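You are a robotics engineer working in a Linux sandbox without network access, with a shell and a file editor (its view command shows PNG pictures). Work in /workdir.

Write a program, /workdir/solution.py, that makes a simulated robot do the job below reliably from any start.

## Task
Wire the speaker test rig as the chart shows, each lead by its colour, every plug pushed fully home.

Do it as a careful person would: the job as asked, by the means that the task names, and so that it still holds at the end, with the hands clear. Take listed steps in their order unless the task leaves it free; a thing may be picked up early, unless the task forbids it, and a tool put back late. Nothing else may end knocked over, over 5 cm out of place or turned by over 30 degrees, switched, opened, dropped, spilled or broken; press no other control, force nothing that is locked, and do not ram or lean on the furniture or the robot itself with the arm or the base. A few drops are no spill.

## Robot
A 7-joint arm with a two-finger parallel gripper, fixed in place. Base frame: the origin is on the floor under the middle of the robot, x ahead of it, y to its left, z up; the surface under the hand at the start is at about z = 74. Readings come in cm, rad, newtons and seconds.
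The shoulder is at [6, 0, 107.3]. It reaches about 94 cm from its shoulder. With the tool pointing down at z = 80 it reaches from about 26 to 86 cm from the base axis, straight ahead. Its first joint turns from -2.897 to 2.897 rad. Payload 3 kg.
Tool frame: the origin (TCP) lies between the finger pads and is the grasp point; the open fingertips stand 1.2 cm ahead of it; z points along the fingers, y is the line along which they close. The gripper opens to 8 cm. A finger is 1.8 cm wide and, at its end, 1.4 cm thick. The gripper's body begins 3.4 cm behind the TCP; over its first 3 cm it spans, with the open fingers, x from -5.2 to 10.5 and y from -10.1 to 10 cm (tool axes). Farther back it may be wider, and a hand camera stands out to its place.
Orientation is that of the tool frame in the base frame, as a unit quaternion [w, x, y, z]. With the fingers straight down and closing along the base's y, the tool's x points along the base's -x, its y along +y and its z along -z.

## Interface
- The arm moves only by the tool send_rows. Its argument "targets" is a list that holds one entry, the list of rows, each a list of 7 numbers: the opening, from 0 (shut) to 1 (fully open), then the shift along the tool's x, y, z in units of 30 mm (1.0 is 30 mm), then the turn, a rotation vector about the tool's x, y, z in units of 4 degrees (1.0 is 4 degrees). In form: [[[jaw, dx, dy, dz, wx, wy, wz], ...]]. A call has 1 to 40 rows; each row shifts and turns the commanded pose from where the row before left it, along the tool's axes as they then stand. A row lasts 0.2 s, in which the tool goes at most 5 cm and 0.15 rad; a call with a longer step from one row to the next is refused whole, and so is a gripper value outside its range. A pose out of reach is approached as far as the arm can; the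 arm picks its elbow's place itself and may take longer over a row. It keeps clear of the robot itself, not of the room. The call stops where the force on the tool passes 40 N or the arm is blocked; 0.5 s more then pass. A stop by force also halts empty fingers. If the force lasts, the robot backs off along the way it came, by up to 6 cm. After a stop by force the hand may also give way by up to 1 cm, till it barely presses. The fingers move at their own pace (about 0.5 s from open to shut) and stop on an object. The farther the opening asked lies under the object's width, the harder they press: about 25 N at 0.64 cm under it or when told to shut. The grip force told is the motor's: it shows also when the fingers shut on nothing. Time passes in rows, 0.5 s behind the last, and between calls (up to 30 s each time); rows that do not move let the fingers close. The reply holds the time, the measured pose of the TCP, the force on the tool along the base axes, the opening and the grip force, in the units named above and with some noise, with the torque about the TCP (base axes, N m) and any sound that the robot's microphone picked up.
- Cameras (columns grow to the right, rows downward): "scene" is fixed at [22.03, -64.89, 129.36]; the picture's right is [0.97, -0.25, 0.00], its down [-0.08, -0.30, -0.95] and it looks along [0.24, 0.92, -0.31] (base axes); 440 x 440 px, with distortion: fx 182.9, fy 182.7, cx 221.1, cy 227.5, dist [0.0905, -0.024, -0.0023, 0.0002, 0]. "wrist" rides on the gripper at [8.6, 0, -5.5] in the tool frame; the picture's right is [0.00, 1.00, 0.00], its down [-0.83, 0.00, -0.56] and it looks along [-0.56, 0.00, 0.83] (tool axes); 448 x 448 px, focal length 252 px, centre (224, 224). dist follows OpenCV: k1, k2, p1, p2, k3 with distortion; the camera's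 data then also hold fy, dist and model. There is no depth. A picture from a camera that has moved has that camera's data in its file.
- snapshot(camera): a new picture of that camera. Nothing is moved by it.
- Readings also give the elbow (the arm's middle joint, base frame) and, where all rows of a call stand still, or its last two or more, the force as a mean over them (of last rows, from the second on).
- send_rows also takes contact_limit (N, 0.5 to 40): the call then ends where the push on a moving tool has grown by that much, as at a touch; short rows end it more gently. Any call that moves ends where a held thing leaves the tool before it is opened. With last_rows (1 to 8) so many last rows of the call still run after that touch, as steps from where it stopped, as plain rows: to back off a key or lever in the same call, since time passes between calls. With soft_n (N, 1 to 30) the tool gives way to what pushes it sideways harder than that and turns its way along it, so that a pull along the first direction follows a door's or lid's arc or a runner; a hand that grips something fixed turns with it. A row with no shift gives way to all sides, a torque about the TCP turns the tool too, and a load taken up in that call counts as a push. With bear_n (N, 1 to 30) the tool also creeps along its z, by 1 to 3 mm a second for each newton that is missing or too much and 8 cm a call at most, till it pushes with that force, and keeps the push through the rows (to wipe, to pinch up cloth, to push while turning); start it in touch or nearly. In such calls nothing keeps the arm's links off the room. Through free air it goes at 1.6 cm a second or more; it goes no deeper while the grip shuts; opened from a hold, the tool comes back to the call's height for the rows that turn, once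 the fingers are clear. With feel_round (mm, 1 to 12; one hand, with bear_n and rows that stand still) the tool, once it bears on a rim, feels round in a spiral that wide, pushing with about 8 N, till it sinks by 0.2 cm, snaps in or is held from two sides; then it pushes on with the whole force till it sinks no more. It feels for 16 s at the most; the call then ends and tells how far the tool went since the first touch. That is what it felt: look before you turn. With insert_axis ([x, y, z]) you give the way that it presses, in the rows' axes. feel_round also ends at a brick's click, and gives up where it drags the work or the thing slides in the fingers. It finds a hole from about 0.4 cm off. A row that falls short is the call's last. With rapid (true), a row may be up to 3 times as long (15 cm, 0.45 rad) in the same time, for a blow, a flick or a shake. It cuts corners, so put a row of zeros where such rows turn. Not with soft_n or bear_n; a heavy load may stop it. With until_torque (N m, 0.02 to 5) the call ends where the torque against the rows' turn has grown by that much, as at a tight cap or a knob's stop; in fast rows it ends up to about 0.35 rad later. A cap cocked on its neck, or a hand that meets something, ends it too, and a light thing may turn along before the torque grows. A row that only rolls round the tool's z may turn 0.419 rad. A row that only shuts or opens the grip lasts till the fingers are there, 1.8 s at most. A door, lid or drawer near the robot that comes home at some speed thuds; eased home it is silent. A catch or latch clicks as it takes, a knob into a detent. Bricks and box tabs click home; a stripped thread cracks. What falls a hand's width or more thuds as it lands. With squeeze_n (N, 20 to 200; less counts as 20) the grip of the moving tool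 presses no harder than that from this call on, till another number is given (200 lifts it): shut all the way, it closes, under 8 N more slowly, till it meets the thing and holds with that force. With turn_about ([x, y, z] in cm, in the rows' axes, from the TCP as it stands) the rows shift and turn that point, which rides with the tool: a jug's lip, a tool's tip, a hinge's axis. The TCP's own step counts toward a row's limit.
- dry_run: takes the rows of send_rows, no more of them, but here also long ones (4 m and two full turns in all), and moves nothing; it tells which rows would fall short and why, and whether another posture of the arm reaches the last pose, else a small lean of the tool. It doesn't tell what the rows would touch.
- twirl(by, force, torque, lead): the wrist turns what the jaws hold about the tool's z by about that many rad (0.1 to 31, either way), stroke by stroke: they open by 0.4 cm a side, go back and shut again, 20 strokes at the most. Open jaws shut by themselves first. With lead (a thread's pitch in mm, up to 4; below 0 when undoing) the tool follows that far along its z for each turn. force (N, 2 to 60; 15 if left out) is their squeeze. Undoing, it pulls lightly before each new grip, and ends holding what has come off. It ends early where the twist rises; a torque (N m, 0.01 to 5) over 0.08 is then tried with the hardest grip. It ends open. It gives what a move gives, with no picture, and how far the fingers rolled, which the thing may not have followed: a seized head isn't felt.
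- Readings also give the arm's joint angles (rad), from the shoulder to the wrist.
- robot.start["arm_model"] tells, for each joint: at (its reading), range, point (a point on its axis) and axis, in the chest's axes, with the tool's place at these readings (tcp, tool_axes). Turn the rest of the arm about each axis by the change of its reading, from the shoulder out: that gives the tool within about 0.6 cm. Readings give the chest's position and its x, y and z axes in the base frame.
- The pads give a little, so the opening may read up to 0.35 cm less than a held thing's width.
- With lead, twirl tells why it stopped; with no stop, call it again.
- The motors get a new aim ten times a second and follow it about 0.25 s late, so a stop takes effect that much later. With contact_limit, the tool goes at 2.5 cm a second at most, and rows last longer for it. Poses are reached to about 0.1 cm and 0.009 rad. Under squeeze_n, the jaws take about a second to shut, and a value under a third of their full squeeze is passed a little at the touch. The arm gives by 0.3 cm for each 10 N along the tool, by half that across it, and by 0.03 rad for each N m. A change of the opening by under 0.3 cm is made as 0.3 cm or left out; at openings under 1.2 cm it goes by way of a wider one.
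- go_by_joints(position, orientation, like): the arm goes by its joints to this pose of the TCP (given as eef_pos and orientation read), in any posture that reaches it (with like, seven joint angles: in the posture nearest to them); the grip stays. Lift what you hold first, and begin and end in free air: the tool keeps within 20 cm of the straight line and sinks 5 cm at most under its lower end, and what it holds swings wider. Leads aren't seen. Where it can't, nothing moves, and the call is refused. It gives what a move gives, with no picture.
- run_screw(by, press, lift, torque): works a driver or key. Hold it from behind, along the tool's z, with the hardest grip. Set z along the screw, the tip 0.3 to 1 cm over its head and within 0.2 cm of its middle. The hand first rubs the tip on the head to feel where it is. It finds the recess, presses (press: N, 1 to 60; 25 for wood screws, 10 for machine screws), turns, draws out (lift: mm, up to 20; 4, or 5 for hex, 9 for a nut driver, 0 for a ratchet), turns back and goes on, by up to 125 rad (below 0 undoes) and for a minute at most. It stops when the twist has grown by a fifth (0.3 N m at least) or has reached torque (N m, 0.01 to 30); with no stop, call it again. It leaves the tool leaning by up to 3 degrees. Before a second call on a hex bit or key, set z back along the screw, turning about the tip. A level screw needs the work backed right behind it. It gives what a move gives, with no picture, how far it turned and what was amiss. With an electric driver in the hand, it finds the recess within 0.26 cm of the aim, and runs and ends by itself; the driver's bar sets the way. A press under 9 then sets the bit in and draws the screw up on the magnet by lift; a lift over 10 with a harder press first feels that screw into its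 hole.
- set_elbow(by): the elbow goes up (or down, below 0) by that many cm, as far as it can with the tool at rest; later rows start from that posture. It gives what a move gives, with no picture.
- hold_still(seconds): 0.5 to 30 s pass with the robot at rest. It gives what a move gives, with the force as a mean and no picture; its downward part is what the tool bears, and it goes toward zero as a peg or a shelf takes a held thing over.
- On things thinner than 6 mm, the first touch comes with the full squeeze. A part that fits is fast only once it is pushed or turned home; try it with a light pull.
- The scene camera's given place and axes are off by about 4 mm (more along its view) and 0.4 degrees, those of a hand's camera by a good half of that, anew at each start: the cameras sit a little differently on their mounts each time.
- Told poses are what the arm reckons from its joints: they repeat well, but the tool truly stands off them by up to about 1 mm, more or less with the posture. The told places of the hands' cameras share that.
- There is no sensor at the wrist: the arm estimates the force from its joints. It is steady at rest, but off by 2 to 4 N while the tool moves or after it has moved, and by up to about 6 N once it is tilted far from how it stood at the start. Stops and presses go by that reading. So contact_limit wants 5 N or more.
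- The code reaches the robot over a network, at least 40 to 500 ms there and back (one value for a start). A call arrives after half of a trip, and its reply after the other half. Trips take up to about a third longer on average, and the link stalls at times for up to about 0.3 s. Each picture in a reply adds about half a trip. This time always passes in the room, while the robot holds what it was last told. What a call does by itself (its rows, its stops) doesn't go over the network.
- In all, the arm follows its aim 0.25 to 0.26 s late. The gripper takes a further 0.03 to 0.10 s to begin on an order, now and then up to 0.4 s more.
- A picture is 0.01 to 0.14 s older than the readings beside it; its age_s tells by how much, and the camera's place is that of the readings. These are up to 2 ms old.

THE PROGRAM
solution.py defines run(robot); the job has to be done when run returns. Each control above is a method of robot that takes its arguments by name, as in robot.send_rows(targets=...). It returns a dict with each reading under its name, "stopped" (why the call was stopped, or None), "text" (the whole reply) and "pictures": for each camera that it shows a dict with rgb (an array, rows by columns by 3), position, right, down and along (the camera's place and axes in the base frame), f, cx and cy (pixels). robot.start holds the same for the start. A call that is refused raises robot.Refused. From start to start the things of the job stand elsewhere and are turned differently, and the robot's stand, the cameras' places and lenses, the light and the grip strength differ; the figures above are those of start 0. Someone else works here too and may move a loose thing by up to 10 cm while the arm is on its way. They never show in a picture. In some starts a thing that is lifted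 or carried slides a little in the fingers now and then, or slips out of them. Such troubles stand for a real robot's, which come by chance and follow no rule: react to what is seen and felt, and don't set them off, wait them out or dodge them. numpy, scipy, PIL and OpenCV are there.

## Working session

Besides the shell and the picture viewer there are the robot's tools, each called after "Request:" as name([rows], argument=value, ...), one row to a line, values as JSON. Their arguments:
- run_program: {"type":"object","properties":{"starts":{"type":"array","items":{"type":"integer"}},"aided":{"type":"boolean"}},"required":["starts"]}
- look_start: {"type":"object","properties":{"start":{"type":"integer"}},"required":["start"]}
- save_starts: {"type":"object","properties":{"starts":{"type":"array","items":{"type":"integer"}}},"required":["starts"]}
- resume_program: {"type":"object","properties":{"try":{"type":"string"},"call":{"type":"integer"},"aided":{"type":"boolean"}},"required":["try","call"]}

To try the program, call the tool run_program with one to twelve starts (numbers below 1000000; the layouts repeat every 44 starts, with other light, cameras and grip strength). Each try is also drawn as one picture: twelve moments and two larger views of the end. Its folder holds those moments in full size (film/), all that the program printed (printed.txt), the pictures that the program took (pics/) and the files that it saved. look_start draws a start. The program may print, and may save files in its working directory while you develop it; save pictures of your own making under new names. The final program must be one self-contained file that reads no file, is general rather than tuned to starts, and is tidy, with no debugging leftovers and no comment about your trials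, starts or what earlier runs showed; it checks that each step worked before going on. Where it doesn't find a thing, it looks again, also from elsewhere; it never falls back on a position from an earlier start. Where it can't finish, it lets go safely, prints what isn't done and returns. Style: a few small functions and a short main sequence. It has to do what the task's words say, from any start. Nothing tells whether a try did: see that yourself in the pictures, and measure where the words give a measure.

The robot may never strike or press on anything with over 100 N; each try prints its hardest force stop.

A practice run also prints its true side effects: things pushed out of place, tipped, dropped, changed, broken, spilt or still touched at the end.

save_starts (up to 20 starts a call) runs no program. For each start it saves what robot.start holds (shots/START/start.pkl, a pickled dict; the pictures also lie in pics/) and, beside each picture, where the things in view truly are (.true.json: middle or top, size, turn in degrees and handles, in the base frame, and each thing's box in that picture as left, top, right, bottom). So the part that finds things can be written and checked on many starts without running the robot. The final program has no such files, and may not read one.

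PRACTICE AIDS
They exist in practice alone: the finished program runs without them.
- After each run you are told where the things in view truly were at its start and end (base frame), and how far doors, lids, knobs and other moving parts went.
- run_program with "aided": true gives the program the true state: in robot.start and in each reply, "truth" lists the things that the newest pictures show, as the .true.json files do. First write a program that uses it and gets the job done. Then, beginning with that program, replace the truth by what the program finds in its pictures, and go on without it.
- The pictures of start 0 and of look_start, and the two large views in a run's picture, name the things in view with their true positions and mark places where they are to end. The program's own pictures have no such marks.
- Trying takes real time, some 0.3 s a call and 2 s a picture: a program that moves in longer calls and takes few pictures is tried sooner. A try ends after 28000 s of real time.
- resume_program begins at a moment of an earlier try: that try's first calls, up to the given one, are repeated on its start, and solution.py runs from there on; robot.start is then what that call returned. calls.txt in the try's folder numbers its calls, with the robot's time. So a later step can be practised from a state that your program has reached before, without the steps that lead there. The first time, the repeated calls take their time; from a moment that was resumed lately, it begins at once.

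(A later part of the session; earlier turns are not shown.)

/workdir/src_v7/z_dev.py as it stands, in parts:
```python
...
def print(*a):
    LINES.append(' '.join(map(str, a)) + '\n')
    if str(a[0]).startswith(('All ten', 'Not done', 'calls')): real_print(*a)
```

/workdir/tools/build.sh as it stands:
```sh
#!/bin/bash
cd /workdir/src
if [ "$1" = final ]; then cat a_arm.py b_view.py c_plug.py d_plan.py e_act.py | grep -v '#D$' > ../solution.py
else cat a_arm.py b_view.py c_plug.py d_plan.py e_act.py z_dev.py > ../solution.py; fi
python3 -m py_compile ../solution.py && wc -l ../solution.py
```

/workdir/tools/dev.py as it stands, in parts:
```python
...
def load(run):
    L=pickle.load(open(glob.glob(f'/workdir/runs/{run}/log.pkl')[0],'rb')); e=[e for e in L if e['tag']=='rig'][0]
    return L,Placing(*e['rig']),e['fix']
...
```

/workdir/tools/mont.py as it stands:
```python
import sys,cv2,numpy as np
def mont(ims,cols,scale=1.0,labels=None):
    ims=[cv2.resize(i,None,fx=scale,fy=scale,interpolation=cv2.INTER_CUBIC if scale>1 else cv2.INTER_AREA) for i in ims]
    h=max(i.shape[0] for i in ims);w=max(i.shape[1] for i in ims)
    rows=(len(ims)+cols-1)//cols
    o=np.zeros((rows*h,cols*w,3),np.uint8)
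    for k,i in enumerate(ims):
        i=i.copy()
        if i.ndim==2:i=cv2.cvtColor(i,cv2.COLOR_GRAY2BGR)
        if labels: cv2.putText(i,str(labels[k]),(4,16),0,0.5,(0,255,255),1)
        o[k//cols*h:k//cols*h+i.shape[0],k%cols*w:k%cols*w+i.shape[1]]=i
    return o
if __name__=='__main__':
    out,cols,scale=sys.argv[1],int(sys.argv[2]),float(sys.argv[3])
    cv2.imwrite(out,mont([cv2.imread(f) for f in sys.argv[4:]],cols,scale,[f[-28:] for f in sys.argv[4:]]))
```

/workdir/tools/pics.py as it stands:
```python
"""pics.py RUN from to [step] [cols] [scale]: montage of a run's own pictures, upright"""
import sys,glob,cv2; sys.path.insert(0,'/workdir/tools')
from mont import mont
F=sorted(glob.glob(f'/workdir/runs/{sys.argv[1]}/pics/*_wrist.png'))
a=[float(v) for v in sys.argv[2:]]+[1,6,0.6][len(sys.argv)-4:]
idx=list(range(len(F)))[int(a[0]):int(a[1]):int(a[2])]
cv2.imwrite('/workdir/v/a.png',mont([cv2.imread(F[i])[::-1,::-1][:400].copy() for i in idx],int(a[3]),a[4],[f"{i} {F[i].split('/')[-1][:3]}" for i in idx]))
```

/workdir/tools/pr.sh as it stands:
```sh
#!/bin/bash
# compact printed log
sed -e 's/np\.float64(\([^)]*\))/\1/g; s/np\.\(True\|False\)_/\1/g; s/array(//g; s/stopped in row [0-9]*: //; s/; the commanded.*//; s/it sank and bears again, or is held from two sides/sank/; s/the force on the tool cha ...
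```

View /workdir/v/a.png

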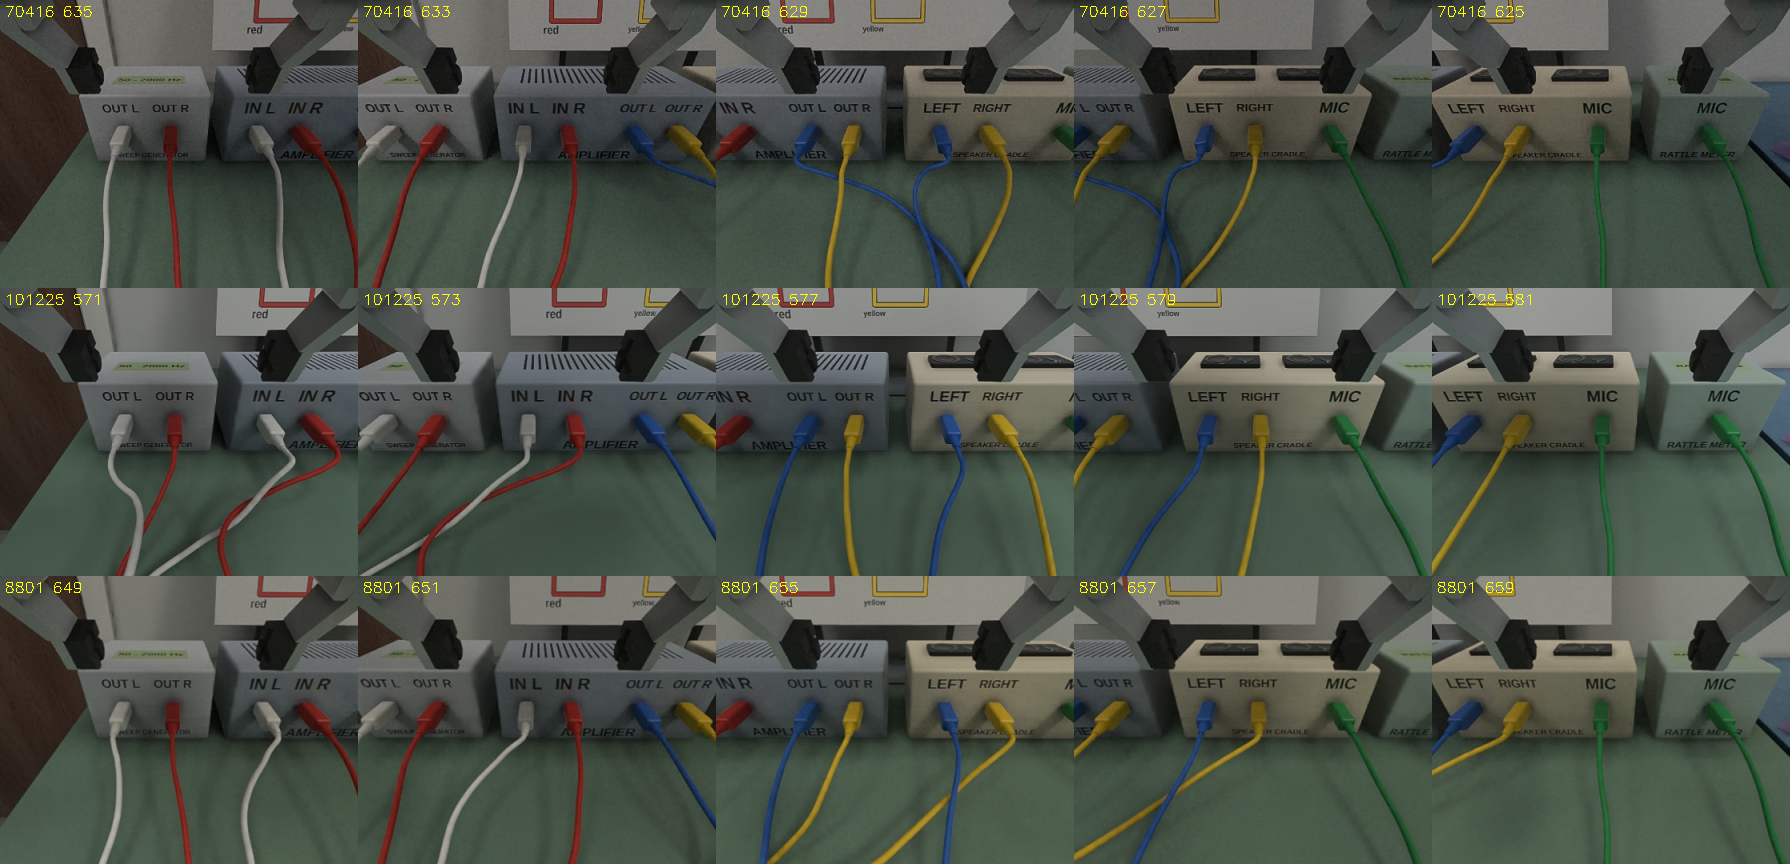

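Request:
run_program(starts=[132028,136429,140830,145234,149635,154036,158439,162840,167242,171643,176014,180438])

```text
start 132028: the program ran to its end; ended at 637 s after 416 calls; force stops 0; side effects: none; picture: runs/042_start132028/film.png
truly, at the start (base frame, cm): white lead middle [32.7, 41.5, 74.3]; white plug middle [43.7, 48.3, 74.7], turned -74.0 degrees; white plug middle [45.6, 41.6, 74.7], turned -74.0 degrees; red lead middle [24.6, 48.6, 74.3]; red plug middle [32.6, 58.7, 74.7], turned -54.0 degrees; red plug middle [36.7, 53.0, 74.7], turned -54.0 degrees; blue lead middle [51.6, 23.9, 74.4]; blue plug middle [57.5, 35.3, 74.7], turned -43.0 degrees; blue plug middle [62.6, 30.6, 74.7], turned -43.0 degrees; yellow lead middle [51.0, 28.1, 74.3]; yellow plug middle [56.7, 39.6, 74.7], turned -42.0 degrees; yellow plug middle [61.9, 34.9, 74.7], turned -42.0 degrees; green lead middle [70.4, -0.6, 74.3]; green plug middle [71.8, 11.5, 74.7], turned -24.0 degrees; green plug middle [78.2, 8.6, 74.7], turned -24.0 degrees
truly, at the end (base frame, cm): white lead middle [37.9, 49.0, 76.4]; white plug middle [40.4, 63.1, 78.5], turned -45.0 degrees; white plug middle [50.3, 53.2, 78.5], turned -45.0 degrees; red lead middle [39.4, 47.8, 76.3]; red plug middle [44.0, 59.5, 78.5], turned -45.0 degrees; red plug middle [53.5, 50.0, 78.5], turned -45.0 degrees; blue lead middle [55.9, 31.1, 76.4]; yellow lead middle [57.5, 29.5, 76.4]
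All ten plugs are home.

start 136429: the program ran to its end; ended at 606 s after 407 calls; force stops 0; side effects: none; picture: runs/042_start136429/film.png
truly, at the start (base frame, cm): white lead middle [39.3, 27.5, 74.3]; white plug middle [42.1, 40.1, 74.7], turned -28.0 degrees; white plug middle [48.2, 36.8, 74.7], turned -28.0 degrees; red lead middle [26.9, 39.1, 74.3]; red plug middle [33.1, 50.4, 74.7], turned -45.0 degrees; red plug middle [38.1, 45.5, 74.7], turned -45.0 degrees; blue lead middle [42.8, 10.4, 74.2]; blue plug middle [51.3, 20.1, 74.7], turned -57.0 degrees; blue plug middle [55.1, 14.2, 74.7], turned -57.0 degrees; yellow lead middle [56.3, 18.1, 74.3]; yellow plug middle [56.7, 31.0, 74.7], turned -18.0 degrees; yellow plug middle [63.4, 28.8, 74.7], turned -18.0 degrees; green lead middle [73.5, -4.9, 74.3]; green plug middle [77.3, 6.6, 74.7], turned -35.0 degrees; green plug middle [83.0, 2.6, 74.7], turned -35.0 degrees
truly, at the end (base frame, cm): white lead middle [37.8, 42.0, 76.3]; white plug middle [40.4, 56.0, 78.5], turned -45.0 degrees; white plug middle [50.3, 46.1, 78.5], turned -45.0 degrees; red lead middle [39.5, 40.4, 76.5]; red plug middle [44.0, 52.5, 78.5], turned -45.0 degrees; red plug middle [53.5, 42.9, 78.5], turned -45.0 degrees
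All ten plugs are home.

start 140830: the program ran to its end; ended at 809 s after 446 calls; force stops 1, the hardest at 40 N; side effects: none; picture: runs/042_start140830/film.png
truly, at the start (base frame, cm): white lead middle [40.9, 40.6, 74.3]; white plug middle [47.5, 51.7, 74.7], turned -47.0 degrees; white plug middle [52.3, 46.6, 74.7], turned -47.0 degrees; red lead middle [29.0, 49.7, 74.3]; red plug middle [36.6, 60.1, 74.7], turned -52.0 degrees; red plug middle [40.9, 54.5, 74.7], turned -52.0 degrees; blue lead middle [54.3, 19.5, 74.4]; blue plug middle [66.7, 25.3, 74.7], turned -75.0 degrees; blue plug middle [66.3, 18.1, 74.7], turned -77.0 degrees; yellow lead middle [49.0, 22.9, 74.4]; yellow plug middle [52.0, 35.3, 74.7], turned -27.0 degrees; yellow plug middle [57.6, 32.5, 74.7], turned -30.0 degrees; green lead middle [65.2, 2.3, 74.3]; green plug middle [76.8, 5.7, 74.7], turned -57.0 degrees
truly, at the end (base frame, cm): white lead middle [37.9, 49.0, 76.4]; white plug middle [40.4, 63.1, 78.5], turned -45.0 degrees; white plug middle [50.3, 53.2, 78.5], turned -45.0 degrees; red lead middle [39.4, 47.6, 76.3]; red plug middle [44.0, 59.5, 78.5], turned -45.0 degrees; red plug middle [53.5, 50.0, 78.5], turned -45.0 degrees; blue lead middle [54.4, 32.8, 76.1]; yellow lead middle [62.4, 31.1, 76.9]; green lead middle [72.7, 13.8, 76.4]
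All ten plugs are home.

start 145234: the program ran to its end; ended at 736 s after 440 calls; force stops 0; side effects: none; picture: runs/042_start145234/film.png
truly, at the start (base frame, cm): white lead middle [44.7, 28.9, 74.4]; white plug middle [48.7, 41.2, 74.7], turned -32.0 degrees; white plug middle [53.5, 37.8, 74.7], turned -30.0 degrees; red lead middle [37.5, 34.2, 74.3]; red plug middle [37.6, 47.0, 74.7], turned -16.0 degrees; red plug middle [44.4, 45.1, 74.7], turned -16.0 degrees; blue lead middle [57.1, 8.7, 74.3]; blue plug middle [67.4, 16.4, 74.7], turned -69.0 degrees; blue plug middle [69.9, 9.9, 74.7], turned -69.0 degrees; yellow lead middle [46.4, 19.3, 74.4]; yellow plug middle [57.8, 24.4, 74.7], turned -85.0 degrees; yellow plug middle [59.6, 17.8, 74.7], turned -79.0 degrees; green lead middle [71.8, 2.2, 74.3]; green plug middle [81.4, 9.7, 74.7], turned -69.0 degrees; green plug middle [83.9, 3.1, 74.7], turned -69.0 degrees
truly, at the end (base frame, cm): white lead middle [41.0, 38.8, 76.3]; white plug middle [44.0, 52.5, 78.5], turned -45.0 degrees; white plug middle [53.9, 42.6, 78.5], turned -45.0 degrees; red lead middle [50.6, 34.5, 77.2]; red plug middle [47.5, 48.9, 78.5], turned -44.0 degrees; red plug middle [57.1, 39.4, 78.5], turned -45.0 degrees; blue lead middle [58.6, 21.2, 76.1]; blue plug middle [62.0, 34.4, 78.5], turned -45.0 degrees; blue plug middle [71.6, 24.9, 78.5], turned -45.0 degrees; yellow lead middle [60.6, 21.1, 76.2]; yellow plug middle [65.2, 31.3, 78.5], turned -45.0 degrees; yellow plug middle [75.1, 21.4, 78.5], turned -45.0 degrees; green lead middle [76.3, 3.1, 76.3]; green plug middle [80.2, 15.1, 78.5], turned -45.0 degrees; green plug middle [88.3, 7.0, 78.5], turned -45.0 degrees
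All ten plugs are home.

start 149635: the program ran to its end; ended at 723 s after 442 calls; force stops 0; side effects: none; picture: runs/042_start149635/film.png
truly, at the start (base frame, cm): white lead middle [39.7, 28.2, 74.3]; white plug middle [42.4, 40.8, 74.7], turned -28.0 degrees; white plug middle [48.6, 37.5, 74.7], turned -28.0 degrees; red lead middle [27.5, 46.1, 74.3]; red plug middle [36.1, 55.7, 74.7], turned -58.0 degrees; red plug middle [39.9, 49.8, 74.7], turned -58.0 degrees; blue lead middle [61.6, 8.4, 74.3]; blue plug middle [67.8, 19.7, 74.7], turned -44.0 degrees; blue plug middle [72.8, 14.8, 74.7], turned -44.0 degrees; yellow lead middle [50.4, 18.0, 74.3]; yellow plug middle [54.9, 30.0, 74.7], turned -36.0 degrees; yellow plug middle [60.6, 25.9, 74.7], turned -36.0 degrees; green lead middle [69.2, -8.8, 74.3]; green plug middle [67.0, 3.1, 74.7], turned -6.0 degrees; green plug middle [73.9, 2.3, 74.7], turned -6.0 degrees
truly, at the end (base frame, cm): white lead middle [38.3, 41.7, 76.2]; white plug middle [40.5, 56.0, 78.5], turned -45.0 degrees; white plug middle [50.3, 46.1, 78.5], turned -45.0 degrees; red lead middle [39.6, 40.2, 76.5]; red plug middle [44.0, 52.5, 78.5], turned -45.0 degrees; red plug middle [53.5, 42.9, 78.5], turned -45.0 degrees
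All ten plugs are home.

start 154036: the program ran to its end; ended at 755 s after 471 calls; force stops 0; side effects: none; picture: runs/042_start154036/film.png
truly, at the start (base frame, cm): white lead middle [35.7, 18.7, 74.3]; white plug middle [44.0, 28.6, 74.7], turned -54.0 degrees; white plug middle [47.8, 22.9, 74.7], turned -58.0 degrees; red lead middle [26.0, 22.8, 74.3]; red plug middle [29.8, 35.3, 74.7], turned -25.0 degrees; red plug middle [34.8, 31.7, 74.7], turned -32.0 degrees; blue lead middle [58.7, 4.4, 74.3]; blue plug middle [66.9, 14.3, 74.7], turned -55.0 degrees; blue plug middle [70.9, 8.5, 74.7], turned -55.0 degrees; yellow lead middle [47.2, 19.8, 74.3]; yellow plug middle [52.9, 31.4, 74.7], turned -42.0 degrees; yellow plug middle [58.1, 26.7, 74.7], turned -42.0 degrees; green lead middle [68.5, -9.1, 74.3]; green plug middle [77.1, -0.6, 74.7], turned -62.0 degrees; green plug middle [80.3, -6.8, 74.7], turned -62.0 degrees
truly, at the end (base frame, cm): white lead middle [36.8, 35.9, 76.3]; white plug middle [40.4, 48.9, 78.5], turned -45.0 degrees; white plug middle [50.3, 39.0, 78.5], turned -45.0 degrees; red lead middle [39.8, 33.1, 76.3]; red plug middle [44.0, 45.4, 78.5], turned -45.0 degrees; red plug middle [53.5, 35.9, 78.5], turned -45.0 degrees; blue lead middle [55.6, 17.2, 76.1]; yellow lead middle [57.3, 15.6, 76.5]; green lead middle [72.7, -0.3, 76.4]
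All ten plugs are home.

start 158439: the program ran to its end; ended at 711 s after 463 calls; force stops 0; side effects: none; picture: runs/042_start158439/film.png
truly, at the start (base frame, cm): white lead middle [40.1, 31.8, 74.3]; red lead middle [24.6, 44.3, 74.3]; red plug middle [33.5, 53.6, 74.7], turned -59.0 degrees; red plug middle [37.1, 47.6, 74.7], turned -59.0 degrees; blue lead middle [57.2, 18.2, 74.3]; blue plug middle [65.8, 27.7, 74.7], turned -58.0 degrees; blue plug middle [69.6, 21.8, 74.7], turned -58.0 degrees; yellow lead middle [44.1, 30.8, 74.4]; yellow plug middle [53.3, 39.7, 74.7], turned -63.0 degrees; yellow plug middle [56.7, 33.6, 74.7], turned -58.0 degrees; green lead middle [67.7, -0.3, 74.3]; green plug middle [68.9, 11.8, 74.7], turned -23.0 degrees; green plug middle [75.4, 9.1, 74.7], turned -23.0 degrees
truly, at the end (base frame, cm): white lead middle [38.6, 48.6, 76.4]; white plug middle [40.4, 63.1, 78.5], turned -45.0 degrees; white plug middle [50.3, 53.2, 78.5], turned -45.0 degrees; red lead middle [39.9, 46.9, 76.5]; red plug middle [44.0, 59.5, 78.5], turned -45.0 degrees; red plug middle [53.5, 50.0, 78.5], turned -45.0 degrees; blue lead middle [54.7, 32.0, 76.3]; yellow lead middle [58.8, 28.2, 76.3]; green lead middle [72.8, 13.8, 76.3]
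truly, parts that move: door lever turns from 0 (shut) to 40 (open) degrees: -0 at the start, -0 to -0 on the way, -0 at the end
All ten plugs are home.

start 162840: the program ran to its end; ended at 757 s after 443 calls; force stops 0; side effects: none; picture: runs/042_start162840/film.png
truly, at the start (base frame, cm): white lead middle [42.4, -4.4, 74.3]; white plug middle [55.1, -6.5, 74.7], turned -115.0 degrees; white plug middle [52.1, -12.9, 74.7], turned -115.0 degrees; red lead middle [47.1, 8.4, 74.3]; red plug middle [59.9, 10.1, 74.7], turned -98.0 degrees; red plug middle [58.9, 3.2, 74.7], turned -98.0 degrees; blue lead middle [45.5, -30.9, 74.3]; blue plug middle [57.8, -34.6, 74.7], turned -123.0 degrees; blue plug middle [54.0, -40.5, 74.7], turned -123.0 degrees; yellow lead middle [43.1, -27.7, 74.4]; yellow plug middle [53.8, -20.7, 74.7], turned -72.0 degrees; yellow plug middle [56.1, -27.4, 74.7], turned -76.0 degrees; green lead middle [42.3, -58.6, 74.3]; green plug middle [49.9, -49.2, 74.7], turned -56.0 degrees; green plug middle [53.9, -55.0, 74.7], turned -56.0 degrees
truly, at the end (base frame, cm): white lead middle [51.5, 2.7, 76.4]; white plug middle [63.2, 11.0, 78.5], turned -90.0 degrees; white plug middle [63.2, -3.0, 78.5], turned -90.0 degrees; red lead middle [51.5, 0.6, 76.3]; red plug middle [63.2, 6.0, 78.5], turned -90.0 degrees; red plug middle [63.2, -7.5, 78.5], turned -90.0 degrees; blue lead middle [51.3, -20.9, 76.4]; blue plug middle [63.2, -14.5, 78.5], turned -90.0 degrees; blue plug middle [63.2, -28.0, 78.5], turned -90.0 degrees; yellow lead middle [51.4, -26.0, 76.3]; yellow plug middle [63.2, -19.0, 78.5], turned -90.0 degrees; yellow plug middle [63.2, -33.0, 78.5], turned -90.0 degrees; green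 lead middle [51.2, -46.8, 76.4]; green plug middle [62.4, -41.0, 78.5], turned -90.0 degrees; green plug middle [62.4, -52.5, 78.5], turned -90.0 degrees
truly, parts that move: door lever turns from 0 (shut) to 40 (open) degrees: -0 at the start, -0 to -0 on the way, -0 at the end
All ten plugs are home.

start 167242: the program ran to its end; ended at 741 s after 451 calls; force stops 0; side effects: none; picture: runs/042_start167242/film.png
truly, at the start (base frame, cm): white lead middle [40.3, -7.8, 74.3]; white plug middle [53.1, -6.4, 74.7], turned -100.0 degrees; white plug middle [51.9, -13.3, 74.7], turned -100.0 degrees; red lead middle [38.8, 8.9, 74.3]; red plug middle [51.4, 6.3, 74.7], turned -117.0 degrees; red plug middle [48.2, 0.1, 74.7], turned -117.0 degrees; blue lead middle [45.7, -37.2, 74.3]; blue plug middle [57.0, -31.1, 74.7], turned -78.0 degrees; blue plug middle [58.5, -37.9, 74.7], turned -78.0 degrees; yellow lead middle [39.5, -24.8, 74.3]; yellow plug middle [50.7, -18.3, 74.7], turned -76.0 degrees; yellow plug middle [52.4, -25.1, 74.7], turned -76.0 degrees; green lead middle [44.4, -55.5, 74.3]; green plug middle [53.2, -47.2, 74.7], turned -63.0 degrees; green plug middle [56.3, -53.4, 74.7], turned -63.0 degrees
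truly, at the end (base frame, cm): white lead middle [51.3, 4.4, 76.4]; white plug middle [63.2, 11.0, 78.5], turned -90.0 degrees; white plug middle [63.2, -3.0, 78.5], turned -90.0 degrees; red lead middle [51.3, -0.7, 76.3]; red plug middle [63.2, 6.0, 78.5], turned -90.0 degrees; red plug middle [63.2, -7.5, 78.5], turned -90.0 degrees; blue lead middle [51.8, -23.5, 76.6]; blue plug middle [63.2, -14.5, 78.5], turned -90.0 degrees; yellow lead middle [51.5, -25.5, 76.3]; yellow plug middle [63.2, -33.0, 78.5], turned -90.0 degrees; green lead middle [51.2, -46.8, 76.3]
truly, parts that move: door lever turns from 0 (shut) to 40 (open) degrees: -0 at the start, -0 to -0 on the way, -0 at the end
All ten plugs are home.

start 171643: the program ran to its end; ended at 625 s after 409 calls; force stops 0; side effects: none; picture: runs/042_start171643/film.png
truly, at the start (base frame, cm): white lead middle [44.0, 25.3, 74.3]; white plug middle [47.4, 37.7, 74.7], turned -31.0 degrees; white plug middle [53.4, 34.1, 74.7], turned -31.0 degrees; red lead middle [30.9, 43.3, 74.3]; red plug middle [39.6, 52.7, 74.7], turned -59.0 degrees; red plug middle [43.3, 46.8, 74.7], turned -59.0 degrees; blue lead middle [61.6, 6.8, 74.3]; blue plug middle [67.5, 18.3, 74.7], turned -43.0 degrees; blue plug middle [72.6, 13.5, 74.7], turned -43.0 degrees; yellow lead middle [53.8, 15.2, 74.3]; yellow plug middle [58.7, 27.2, 74.7], turned -38.0 degrees; yellow plug middle [64.2, 22.8, 74.7], turned -38.0 degrees; green lead middle [77.8, -5.6, 74.3]; green plug middle [78.0, 6.5, 74.7], turned -18.0 degrees; green plug middle [84.7, 4.4, 74.7], turned -18.0 degrees
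truly, at the end (base frame, cm): white lead middle [41.6, 38.3, 76.4]; white plug middle [44.0, 52.5, 78.5], turned -45.0 degrees; white plug middle [53.9, 42.6, 78.5], turned -45.0 degrees; red lead middle [42.9, 37.2, 76.2]; red plug middle [47.5, 48.9, 78.5], turned -45.0 degrees; red plug middle [57.1, 39.4, 78.5], turned -45.0 degrees; blue lead middle [59.5, 20.4, 76.5]; blue plug middle [62.0, 34.4, 78.5], turned -45.0 degrees; blue plug middle [71.6, 24.9, 78.5], turned -45.0 degrees; yellow lead middle [61.0, 18.8, 76.3]; yellow plug middle [65.2, 31.3, 78.5], turned -45.0 degrees; yellow plug middle [75.1, 21.4, 78.5], turned -45.0 degrees; green lead middle [76.4, 3.1, 76.4]; green plug middle [80.2, 15.1, 78.5], turned -45.0 degrees; green plug middle [88.3, 7.0, 78.5], turned -44.0 degrees
truly, parts that move: door lever turns from 0 (shut) to 40 (open) degrees: -0 at the start, -0 to -0 on the way, -0 at the end
All ten plugs are home.

start 176014: the program ran to its end; ended at 797 s after 474 calls; force stops 0; side effects: none; picture: runs/042_start176014/film.png
truly, at the start (base frame, cm): white lead middle [36.5, -19.7, 74.3]; white plug middle [48.5, -15.1, 74.7], turned -85.0 degrees; white plug middle [49.1, -22.1, 74.7], turned -85.0 degrees; red lead middle [42.2, 1.5, 74.3]; red plug middle [54.3, 5.9, 74.7], turned -86.0 degrees; red plug middle [54.8, -1.1, 74.7], turned -86.0 degrees; blue lead middle [40.5, -47.6, 74.3]; blue plug middle [52.6, -43.3, 74.7], turned -85.0 degrees; blue plug middle [53.1, -50.3, 74.7], turned -90.0 degrees; yellow lead middle [42.3, -32.2, 74.3]; yellow plug middle [54.4, -27.8, 74.7], turned -86.0 degrees; yellow plug middle [54.9, -34.8, 74.7], turned -86.0 degrees; green lead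 middle [31.9, -51.6, 74.4]; green plug middle [42.3, -45.3, 74.7], turned -74.0 degrees; green plug middle [44.0, -52.2, 74.7], turned -78.0 degrees
truly, at the end (base frame, cm): white lead middle [46.3, -5.7, 76.4]; white plug middle [58.2, 1.0, 78.5], turned -90.0 degrees; white plug middle [58.2, -13.0, 78.5], turned -90.0 degrees; red lead middle [46.3, -10.9, 76.3]; red plug middle [58.2, -4.0, 78.5], turned -90.0 degrees; red plug middle [58.2, -17.5, 78.5], turned -90.0 degrees; blue lead middle [47.1, -34.1, 76.4]; blue plug middle [58.2, -24.5, 78.5], turned -89.0 degrees; blue plug middle [58.2, -38.0, 78.5], turned -89.0 degrees; yellow lead middle [46.9, -37.0, 78.3]; yellow plug middle [58.2, -29.0, 78.5], turned -89.0 degrees; yellow plug middle [58.2, -43.0, 78.5], turned -90.0 degrees; green lead middle [46.3, -57.6, 76.3]; green plug middle [57.4, -51.0, 78.5], turned -90.0 degrees; green plug middle [57.4, -62.5, 78.5], turned -90.0 degrees
truly, parts that move: door lever turns from 0 (shut) to 40 (open) degrees: -0 at the start, -0 to -0 on the way, -0 at the end
All ten plugs are home.

start 180438: the program ran to its end; ended at 854 s after 498 calls; force stops 0; side effects: none; picture: runs/042_start180438/film.png
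truly, at the start (base frame, cm): white lead middle [34.2, 27.8, 74.3]; white plug middle [34.2, 40.6, 74.7], turned -16.0 degrees; white plug middle [40.9, 38.8, 74.7], turned -16.0 degrees; red lead middle [14.0, 41.9, 74.3]; red plug middle [23.2, 50.9, 74.7], turned -61.0 degrees; red plug middle [26.6, 44.8, 74.7], turned -61.0 degrees; blue lead middle [40.3, 12.0, 74.3]; blue plug middle [50.0, 19.7, 74.7], turned -67.0 degrees; blue plug middle [53.4, 13.9, 74.7], turned -68.0 degrees; yellow lead middle [33.3, 19.2, 74.4]; yellow plug middle [42.7, 29.6, 74.7], turned -48.0 degrees; yellow plug middle [44.6, 22.3, 74.7], turned -52.0 degrees; green lead middle [52.5, -3.1, 74.3]; green plug middle [57.5, 8.0, 74.7], turned -41.0 degrees; green plug middle [62.7, 3.4, 74.7], turned -41.0 degrees
truly, at the end (base frame, cm): white lead middle [26.1, 46.5, 76.4]; white plug middle [29.8, 59.5, 78.5], turned -45.0 degrees; white plug middle [39.7, 49.6, 78.5], turned -45.0 degrees; red lead middle [29.7, 42.9, 76.3]; red plug middle [33.4, 56.0, 78.5], turned -45.0 degrees; red plug middle [42.9, 46.5, 78.5], turned -45.0 degrees; blue lead middle [43.9, 28.8, 76.4]; yellow lead middle [47.6, 25.0, 76.3]; green lead middle [62.0, 10.4, 76.4]
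truly, parts that move: door lever turns from 0 (shut) to 40 (open) degrees: -0 at the start, -0 to -0 on the way, -0 at the end
All ten plugs are home.
```

```bash
cd /workdir && grep -v -E "s (send_rows|snapshot|go_by_joints|dry_run)$" runs/042_start140830/calls.txt | head; python3 - <<'E'
L=[l.split() for l in open('/workdir/runs/042_start140830/calls.txt')]
s=''.join({'send_rows':'.','snapshot':'S','go_by_joints':'g','dry_run':'d'}.get(l[3],'?') for l in L if len(l)>3)
for i in range(0,len(s),100): print(i+1,s[i:i+100])
E
python3 tools/pics.py 042_start140830 9 73 1 10 0.4
```

```text
1 g.S.S.S.S.S.S.SgSgSgSgSgSdd..S.......d....Sd..........S..gSgSgSgSgSdd..S.......d....Sd...........S..
101 gSgSdd..S.......d....Sd..........S..gSgSdd..S.......d....Sd..........S..gSgSdd..S.......d....Sd.....
201 .....S..gSgSdd..S........gSgSd..S....d.........gSgSgSgSdd..S.......d....Sd..........S..gSgSd..S.....
301 ..d....Sd...........S..gSgSdd..S.......d....Sd..........S..gSgSdd..S.......d....Sd.........S..gSgSdd
401 ..S.......d....Sd.........S..gSgSgSgSgSgSgSgS.
```

View /workdir/v/a.png

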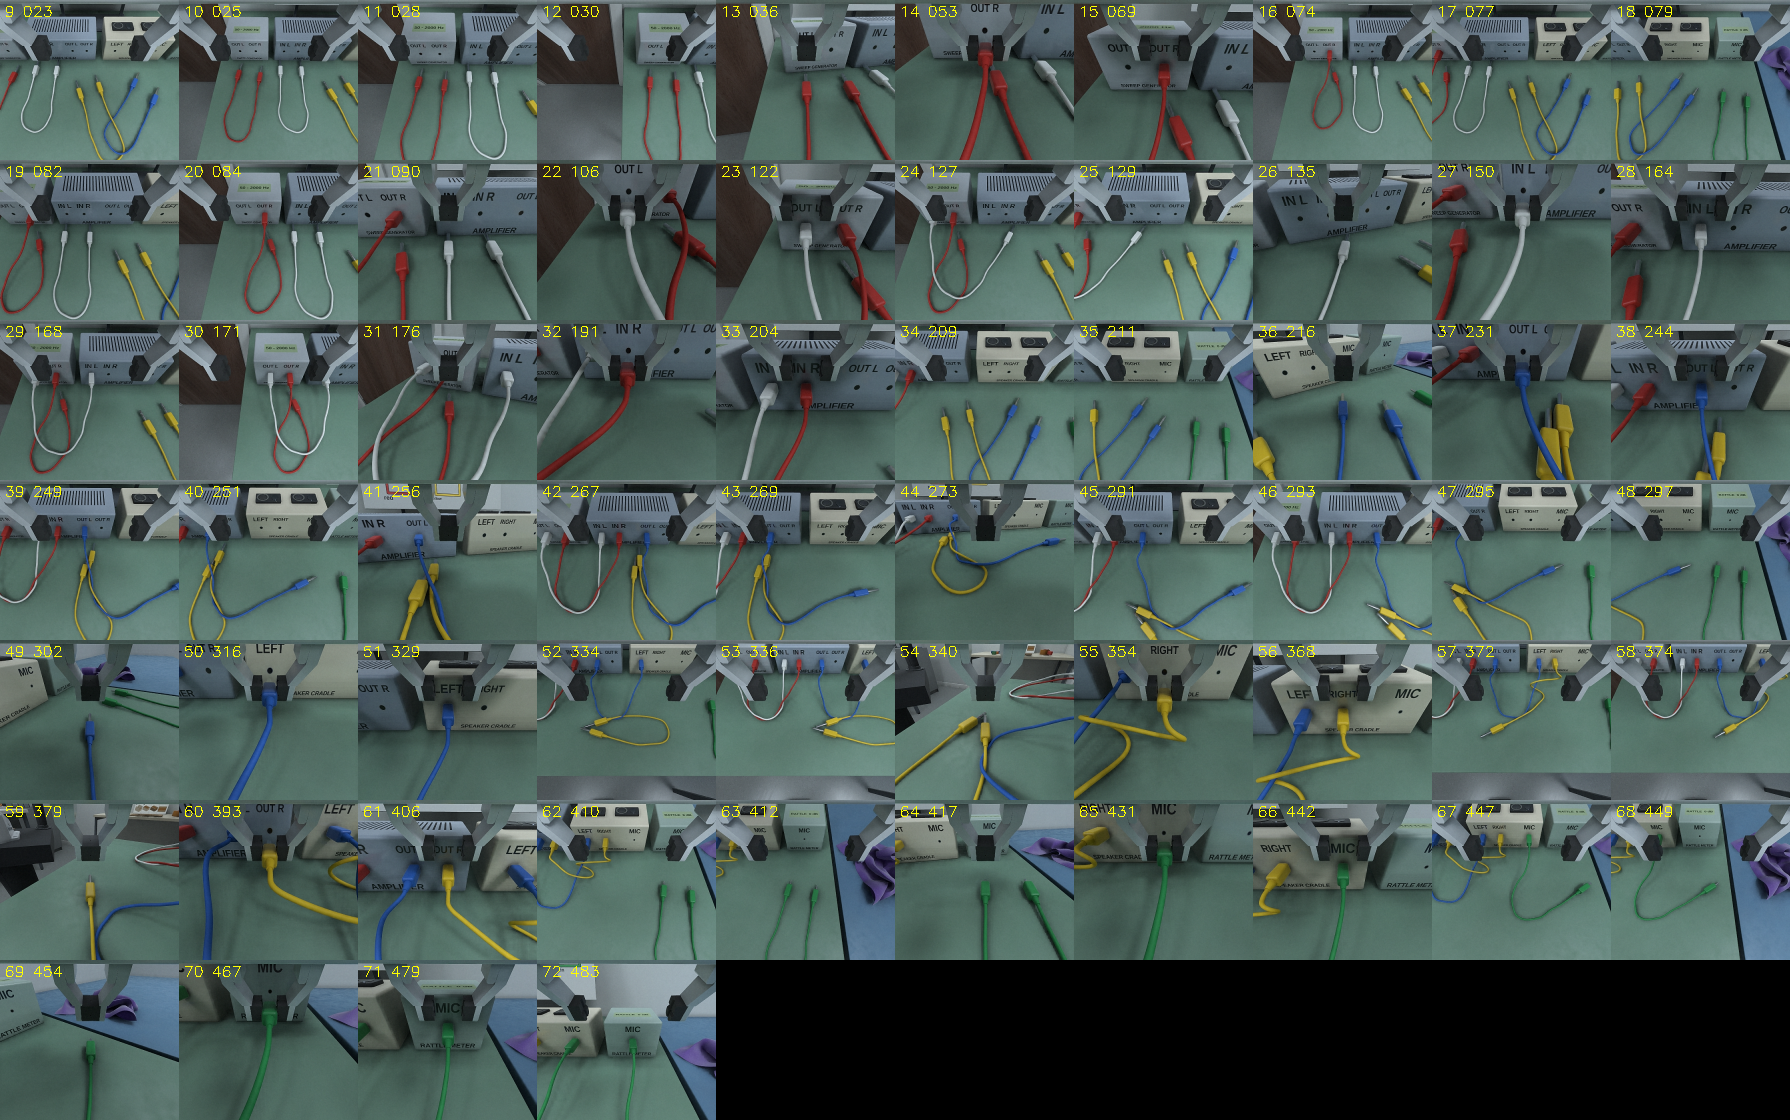

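```bash
cd /workdir && cmp solution.py /tmp/final_v7.py && cp solution.py /workdir/src_v7/final.py && bash tools/build.sh
```

```text
1266 ../solution.py
```

Request:
run_program(starts=[140830])

```text
start 140830: the program ran to its end; ended at 792 s after 441 calls; force stops 0; side effects: none; picture: runs/043_start140830/film.png
truly, at the start (base frame, cm): white lead middle [40.9, 40.6, 74.3]; white plug middle [47.5, 51.7, 74.7], turned -47.0 degrees; white plug middle [52.3, 46.6, 74.7], turned -47.0 degrees; red lead middle [29.0, 49.7, 74.3]; red plug middle [36.6, 60.1, 74.7], turned -52.0 degrees; red plug middle [40.9, 54.5, 74.7], turned -52.0 degrees; blue lead middle [54.3, 19.5, 74.4]; blue plug middle [66.7, 25.3, 74.7], turned -75.0 degrees; blue plug middle [66.3, 18.1, 74.7], turned -77.0 degrees; yellow lead middle [49.0, 22.9, 74.4]; yellow plug middle [52.0, 35.3, 74.7], turned -27.0 degrees; yellow plug middle [57.6, 32.5, 74.7], turned -30.0 degrees; green lead middle [65.2, 2.3, 74.3]; green plug middle [76.8, 5.7, 74.7], turned -57.0 degrees
truly, at the end (base frame, cm): white lead middle [37.9, 49.0, 76.4]; white plug middle [40.4, 63.1, 78.5], turned -45.0 degrees; white plug middle [50.3, 53.2, 78.5], turned -45.0 degrees; red lead middle [39.4, 47.6, 76.3]; red plug middle [44.0, 59.5, 78.5], turned -45.0 degrees; red plug middle [53.5, 50.0, 78.5], turned -45.0 degrees; blue lead middle [54.5, 32.7, 76.1]; yellow lead middle [61.7, 30.2, 76.9]; green lead middle [72.7, 13.9, 76.3]
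All ten plugs are home.
calls 440 pictures 76 time 785.1
```

```bash
cd /workdir && bash tools/pr.sh 043_start140830 | grep -v -E "^ (gap|above|short|hole|lift|opening)" | cut -c1-170; cp /tmp/final_v7.py solution.py
```

```text
cal [40.911 63.708 45.003 0.033 -0.051 0.205 -0.003 -0.001 -0.003] 29 0.11
== 14 red 1 [-6.6 0.7 74.8 -8.3 1. -2.6] cost 0.00 at [-0.5 -0. 0.9] head -8 tilt 15 w 3.0 side 0.0 fit score 4.2
 held [ 0.55 0.05 -1.23 0.09 -14.51 0.02] 0.79 guess [ 0.25 0. -1.05 0. -15. 0. ] front -15.0
 feel [1.96 0. 0. ] sank
 push 25.0, past home 0.09
== 20 white 0 [ -4.8 -13. 74.7 -2.4 1.9 -2.6] cost 0.00 at [-0.5 0. 0.9] head -2 tilt 15 w 3.0 side 0.0 fit score 4.2
 held [ 0.41 0.04 -1.11 -0.02 -12.79 -0.01] 0.75 guess [ 0.24 0. -1.12 0. -15. 0. ] front -13.3
 feel [1.82 0.01 0.04] sank
 push 26.4, past home 0.05
== 26 white 2 [ -4.9 -19.4 74.7 -28.7 0.6 4.1] cost 0.10 at [-0.5 0. 0.9] head -19 tilt 15 w 3.3 side 0.0 fit score 4.4
 held [ 0.48 0.02 -1.11 0.01 -14.64 0.02] 0.78 guess [ 0.26 -0. -1.05 0. -15. 0. ] front -15.1
 feel [1.93 0.02 0.06] sank
 push 25.7, past home 0.06
== 32 red 3 [-7.3 -6.6 74.7 19. 0.3 3.4] cost 0.17 at [-0.5 -0. 1. ] head 19 tilt 15 w 3.0 side 0.0 fit score 3.7
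 held [ 0.53 0.02 -1.25 -0. -14.56 0.29] 0.77 guess [ 0.27 -0. -1.16 0. -15. 0. ] front -14.6
 feel [ 2.01 -0.01 -0.04] sank
 push 27.6, past home 0.20
== 38 blue 4 [ -9.7 -44.8 74.7 -31.2 -0.1 -0.1] cost 0.00 at [-0.5 -0. 0.9] head -31 tilt 15 w 3.0 side 0.0 fit score 4.3
 held [ 0.41 0.05 -1.19 0.02 -13.49 0.01] 0.77 guess [ 0.19 0. -1.11 0. -15. 0. ] front -14.0
 feel [ 1.93 -0. -0. ] sank
 push 25.1, past home 0.17
== 44 yellow 7 [ -6.7 -27.2 74.7 -10.1 0.5 2.5] cost 1.65 at [-0.5 -0. 1. ] head -10 tilt 26 w 3.0 side -2.2 fit score 4.1
 [214] stop in ['move', 'creep', 'take', 'work_on']: contact
 NOT PLUGGED
== 48 yellow 7 [ -5.8 -23.8 74.7 -4.7 3.8 -2.5] cost 2.09 at [-16.4 -7.1 0.8] head 10 tilt 20 w 2.2 side 0.0 CABLE score 3.7
 put down at [-29.8 -42.1 75.5]
 NOT PLUGGED
== 54 blue 6 [-14. -47.9 74.7 -62.2 -1.3 7.4] cost 0.00 at [-0.5 -0. 0.9] head -62 tilt 15 w 3.0 side 0.0 fit score 4.3
 held [ 0.49 0.04 -1.19 -0.06 -13.5 0.08] 0.77 guess [ 0.28 0. -1.06 0. -15. 0. ] front -14.0
 feel [ 1.98 -0.03 -0.05] sank
 push 26.2, past home 0.18
== 60 yellow 7 [-19.6 -27.6 74.7 111.4 -1.9 -6.9] cost 0.56 at [-0.5 0. 1.4] head 111 tilt 15 w 3.0 side -1.0 fit score 3.7
 held [ 0.26 0.06 -1.69 0.09 -13.1 -0.03] 0.83 guess [ 0.15 -0. -1.56 0. -15. 0. ] front -13.6
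 feel [1.59 0.08 0.02] sank
 push 26.0, past home 0.30
== 66 yellow 5 [-22.9 -27. 74.8 104.6 -0.6 -8.8] cost 0.19 at [-0.5 -0. 0.9] head 105 tilt 15 w 3.0 side -2.2 fit score 4.1
 held [ 0.41 0.05 -1.28 0.2 -13.94 -0.04] 0.81 guess [ 0.32 -0. -1.1 0. -15. 0. ] front -14.4
 feel [ 2.1 -0.04 -0.04] sank
 push 25.6, past home 0.20
== 72 green 8 [-14.2 -59.4 74.6 -12.3 1.3 -1.3] cost 0.00 at [-0.5 -0. 1. ] head -12 tilt 15 w 3.0 side 0.0 fit score 4.0
 held [ 0.54 0.05 -1.16 0.1 -13.63 -0.08] 0.71 guess [ 0.3 -0. -1.1 0. -15. 0. ] front -14.1
 feel [ 1.21 0.04 -0.03] sank
 push 26.9, past home 0.23
== 78 green 9 [-15.1 -66.3 74.7 -54.3 2.1 2.2] cost 0.00 at [-0.5 0. 0.9] head -54 tilt 15 w 3.0 side 0.0 fit score 4.2
 held [ 0.53 0.02 -1.13 -0.15 -13.4 0.03] 0.78 guess [ 0.27 0. -0.95 0. -15. 0. ] front -13.9
 feel [ 1.2 -0. -0.05] sank
 push 25.7, past home 0.27
All ten plugs are home.
calls 440 pictures 76 time 785.1
```

```bash
cd /workdir && cmp solution.py /tmp/final_v7.py && python3 - <<'E'
import difflib
def seq(r):
    L=[l.split() for l in open(f'/workdir/runs/{r}/calls.txt') if len(l.split())>3]
    t=[float(l[1]) for l in L]; return [(l[3][:4],round(b-a,1)) for l,a,b in zip(L,[0]+t,t)]
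a,b=seq('042_start140830'),seq('043_start140830')
def segs(s):
    out=[[]]
    for i,c in enumerate(s):
        out[-1].append((i+1,)+c)
        if c[0]=='snap': out.append([])
    return out
A,B=segs(a),segs(b); print(len(A),len(B))
for x,y in zip(A,B):
    if len(x)!=len(y) or any(abs(p[2]-q[2])>0.9 for p,q in zip(x,y)): print(x[0][0],[c[2] for c in x],'\n   ',[c[2] for c in y])
E
python3 - <<'E'
import sys,glob,cv2,json,numpy as np; sys.path.insert(0,'/workdir/tools')
from mont import mont
ims=[];lab=[]
for r in sorted(glob.glob('/workdir/runs/041*')+glob.glob('/workdir/runs/042*')):
    F=sorted(glob.glob(r+'/pics/*_wrist.png'))[-8:]
    F.sort(key=lambda f:-json.load(open(f[:-4]+'.json'))['position'][1])
    ims.append(np.hstack([cv2.imread(F[i])[::-1,::-1][165:260,a:b] for i,a,b in ((1,115,400),(4,70,400),(6,170,400))])); lab.append(r.split('start')[1])
cv2.imwrite('/workdir/v/a.png',mont(ims,2,1.0,lab))
E
```

```text
80 77
26 [0.8, 0.6, 2.3, 1.8, 0.3] 
    [0.9, 0.6, 1.6, 2.7, 0.3]
62 [1.6, 0.3] 
    [0.8, 0.6, 1.6, 1.8, 0.2]
64 [3.5, 0.3] 
    [3.2, 1.4, 1.6, 1.4, 1.6, 2.0, 2.0, 0.2, 3.0, 6.0, 2.3, 2.0, 0.3]
66 [1.5, 0.3] 
    [0.6, 1.4, 1.2, 6.2, 1.8, 1.8, 1.8, 1.6, 1.0, 1.4, 1.9, 0.3]
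68 [0.9, 0.6, 2.4, 1.8, 0.2] 
    [7.4, 1.4, 1.5, 0.2]
73 [3.2, 1.3, 1.6, 1.4, 1.6, 1.9, 2.0, 0.3, 3.0, 6.0, 2.4, 2.0, 0.3] 
    [1.6, 0.3]
86 [0.7, 1.3, 1.2, 4.6, 1.8, 1.7, 2.1, 1.8, 1.3, 1.0, 2.1, 1.9, 0.3] 
    [0.8, 0.6, 1.7, 1.8, 0.3]
99 [7.4, 1.6, 1.4, 0.3] 
    [3.2, 1.3, 1.6, 1.4, 1.6, 2.0, 2.0, 0.2, 3.0, 3.0, 2.4, 2.0, 0.2]
103 [1.4, 0.3] 
    [0.7, 1.3, 1.2, 5.4, 1.8, 1.7, 2.0, 1.6, 1.0, 1.6, 2.0, 0.2]
105 [0.9, 0.7, 1.7, 1.8, 0.3] 
    [7.4, 1.4, 1.5, 0.3]
110 [3.1, 1.4, 1.7, 1.4, 1.6, 2.0, 2.2, 0.4, 3.0, 3.0, 2.4, 1.9, 0.3] 
    [1.6, 0.3]
123 [0.7, 1.4, 1.1, 5.3, 1.8, 1.8, 2.0, 1.6, 0.9, 1.8, 2.0, 0.3] 
    [0.6, 0.7, 1.7, 2.0, 0.3]
135 [7.4, 1.8, 1.6, 0.3] 
    [3.2, 1.4, 1.5, 1.4, 1.6, 1.6, 1.6, 0.3, 3.0, 5.2, 2.4, 2.1, 0.2]
139 [1.6, 0.3] 
    [0.7, 1.3, 1.2, 6.2, 1.7, 1.8, 1.8, 1.6, 1.3, 1.0, 1.4, 2.2, 0.3]
141 [0.7, 0.8, 1.9, 1.8, 0.2] 
    [7.4, 1.6, 2.3, 0.2]
146 [3.2, 1.4, 1.6, 1.4, 1.6, 1.5, 1.6, 0.3, 3.1, 5.2, 2.4, 2.0, 0.3] 
    [1.5, 0.3]
159 [0.8, 1.3, 1.2, 6.2, 1.8, 1.8, 1.9, 1.6, 1.0, 1.4, 2.0, 0.2] 
    [0.8, 0.7, 2.7, 2.0, 0.3]
171 [7.4, 1.6, 2.2, 0.3] 
    [3.2, 1.4, 1.6, 1.4, 1.8, 1.4, 1.4, 0.2, 3.0, 8.6, 2.4, 1.9, 0.3]
175 [1.5, 0.3] 
    [0.6, 1.4, 1.2, 5.5, 1.8, 1.8, 1.8, 1.6, 0.9, 1.5, 1.9, 0.3]
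177 [1.0, 0.9, 2.7, 1.8, 0.3] 
    [7.4, 1.4, 1.3, 0.3]
182 [3.1, 1.4, 1.6, 1.4, 1.6, 1.4, 1.4, 0.3, 2.9, 8.6, 2.4, 2.0, 0.3] 
    [1.6, 0.3]
195 [0.7, 1.3, 1.4, 17.6, 1.9, 1.8, 1.7, 1.6, 1.0, 1.4, 1.9, 0.3] 
    [0.7, 0.7, 2.0, 1.8, 0.5]
207 [7.4, 1.4, 1.4, 0.3] 
    [3.2, 1.9, 1.4, 1.0, 1.3, 2.0, 8.2, 1.4, 1.9, 0.3]
213 [0.9, 0.8, 2.0, 1.9, 0.3] 
    [0.8, 2.2, 1.8, 0.2]
218 [2.9, 2.0, 1.4, 1.0, 1.3, 2.4, 8.2, 1.4, 1.9, 0.3] 
    [3.0, 1.3, 1.2, 1.4, 0.3, 1.4, 6.5, 1.5, 1.0, 1.3, 2.0, 8.8, 4.8, 1.7, 2.5, 0.3]
230 [0.8, 1.9, 1.8, 0.3] 
    [2.6, 0.3]
234 [2.9, 1.4, 1.4, 1.4, 0.3, 1.4, 6.6, 1.3, 1.0, 1.4, 2.2, 8.8, 4.1, 1.6, 3.3, 0.3] 
    [1.8, 0.3]
250 [1.5, 0.3] 
    [0.8, 0.8, 3.4, 1.7, 0.3]
252 [2.0, 0.3] 
    [3.2, 1.4, 1.5, 1.4, 1.6, 1.8, 1.8, 0.3, 3.0, 4.6, 2.4, 1.9, 0.3]
254 [2.3, 0.3] 
    [0.7, 1.3, 1.2, 5.0, 1.8, 1.9, 1.7, 1.6, 1.0, 1.4, 2.0, 0.3]
256 [0.7, 0.9, 3.5, 1.8, 0.3] 
    [7.4, 1.6, 1.7, 0.3]
261 [3.1, 1.4, 1.6, 1.4, 1.5, 1.8, 1.8, 0.2, 3.0, 4.8, 2.4, 1.9, 0.3] 
    [1.5, 0.2]
274 [0.6, 1.4, 1.2, 6.6, 1.7, 1.8, 1.8, 1.8, 1.0, 1.4, 2.0, 0.2] 
    [1.4, 4.0, 1.8, 0.3]
286 [7.5, 1.5, 2.0, 0.2] 
    [3.1, 1.4, 1.4, 1.3, 1.6, 2.4, 2.4, 0.3, 2.8, 7.0, 2.3, 2.0, 0.3]
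290 [1.9, 0.3] 
    [0.6, 1.3, 1.2, 12.5, 1.8, 1.8, 1.8, 1.8, 1.8, 1.0, 1.4, 1.9, 0.3]
292 [1.3, 4.1, 2.0, 0.2] 
    [7.2, 1.5, 2.2, 0.3]
296 [3.2, 1.4, 1.4, 1.3, 1.6, 2.4, 2.4, 0.3, 2.8, 7.3, 2.4, 2.0, 0.3] 
    [1.7, 0.3]
309 [0.6, 1.4, 1.2, 5.6, 1.8, 1.8, 1.6, 1.7, 1.6, 1.0, 1.4, 2.0, 0.2] 
    [0.6, 1.0, 3.8, 1.8, 0.3]
322 [7.2, 1.4, 2.1, 0.3] 
    [3.1, 2.0, 1.6, 1.4, 1.6, 2.4, 2.3, 0.3, 3.0, 5.2, 2.4, 2.0, 0.3]
326 [1.9, 0.3] 
    [0.6, 1.4, 1.3, 5.0, 1.8, 1.8, 1.8, 1.6, 1.0, 1.3, 2.0, 0.3]
328 [0.6, 1.0, 4.1, 1.8, 0.3] 
    [7.4, 1.6, 2.2, 0.3]
333 [3.1, 1.4, 1.6, 1.4, 1.6, 2.5, 2.7, 0.3, 3.0, 5.6, 2.4, 1.9, 0.3] 
    [2.5, 0.2]
346 [0.6, 1.4, 1.2, 6.1, 1.8, 1.8, 1.9, 1.8, 1.0, 1.4, 2.0, 0.3] 
    [0.7, 0.9, 2.5, 1.8, 0.3]
358 [7.2, 1.6, 2.1, 0.3] 
    [3.1, 1.4, 1.6, 1.4, 1.5, 1.0, 1.0, 0.3, 3.1, 4.5, 2.5, 2.0, 0.3]
362 [1.7, 0.3] 
    [0.6, 1.4, 1.2, 3.9, 1.8, 1.6, 1.5, 1.4, 1.0, 1.4, 1.9, 0.3]
364 [0.6, 0.8, 1.6, 1.8, 0.3] 
    [7.4, 1.6, 1.6, 0.2]
369 [3.2, 1.3, 1.6, 1.4, 1.6, 0.9, 1.0, 0.3, 3.0, 4.6, 2.3, 2.0, 0.3] 
    [2.5, 0.3]
382 [0.6, 1.3, 1.2, 4.2, 1.8, 1.6, 1.6, 0.9, 1.4, 2.0, 0.3] 
    [0.6, 1.0, 3.1, 1.8, 0.3]
393 [7.4, 1.5, 1.7, 0.2] 
    [2.9, 1.4, 1.7, 1.3, 1.6, 1.6, 1.6, 0.3, 3.0, 3.5, 2.4, 2.0, 0.3]
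397 [2.5, 0.3] 
    [0.6, 1.5, 1.1, 4.0, 1.8, 1.6, 1.5, 1.0, 1.2, 2.0, 0.3]
399 [0.5, 0.8, 2.6, 1.8, 0.3] 
    [7.4, 1.7, 1.8, 0.2]
404 [3.7, 1.4, 1.6, 1.4, 1.6, 1.6, 1.6, 0.3, 3.0, 3.6, 2.5, 2.0, 0.2] 
    [1.5, 0.3]
417 [0.6, 1.4, 1.2, 3.7, 1.9, 1.8, 1.5, 1.1, 1.3, 2.0, 0.3] 
    [2.0, 0.2]
428 [7.4, 1.6, 1.7, 0.3] 
    [1.5, 0.3]
436 [1.5, 0.3] 
    [2.5, 0.3]
440 [1.6, 0.3] 
    [6.8]
```

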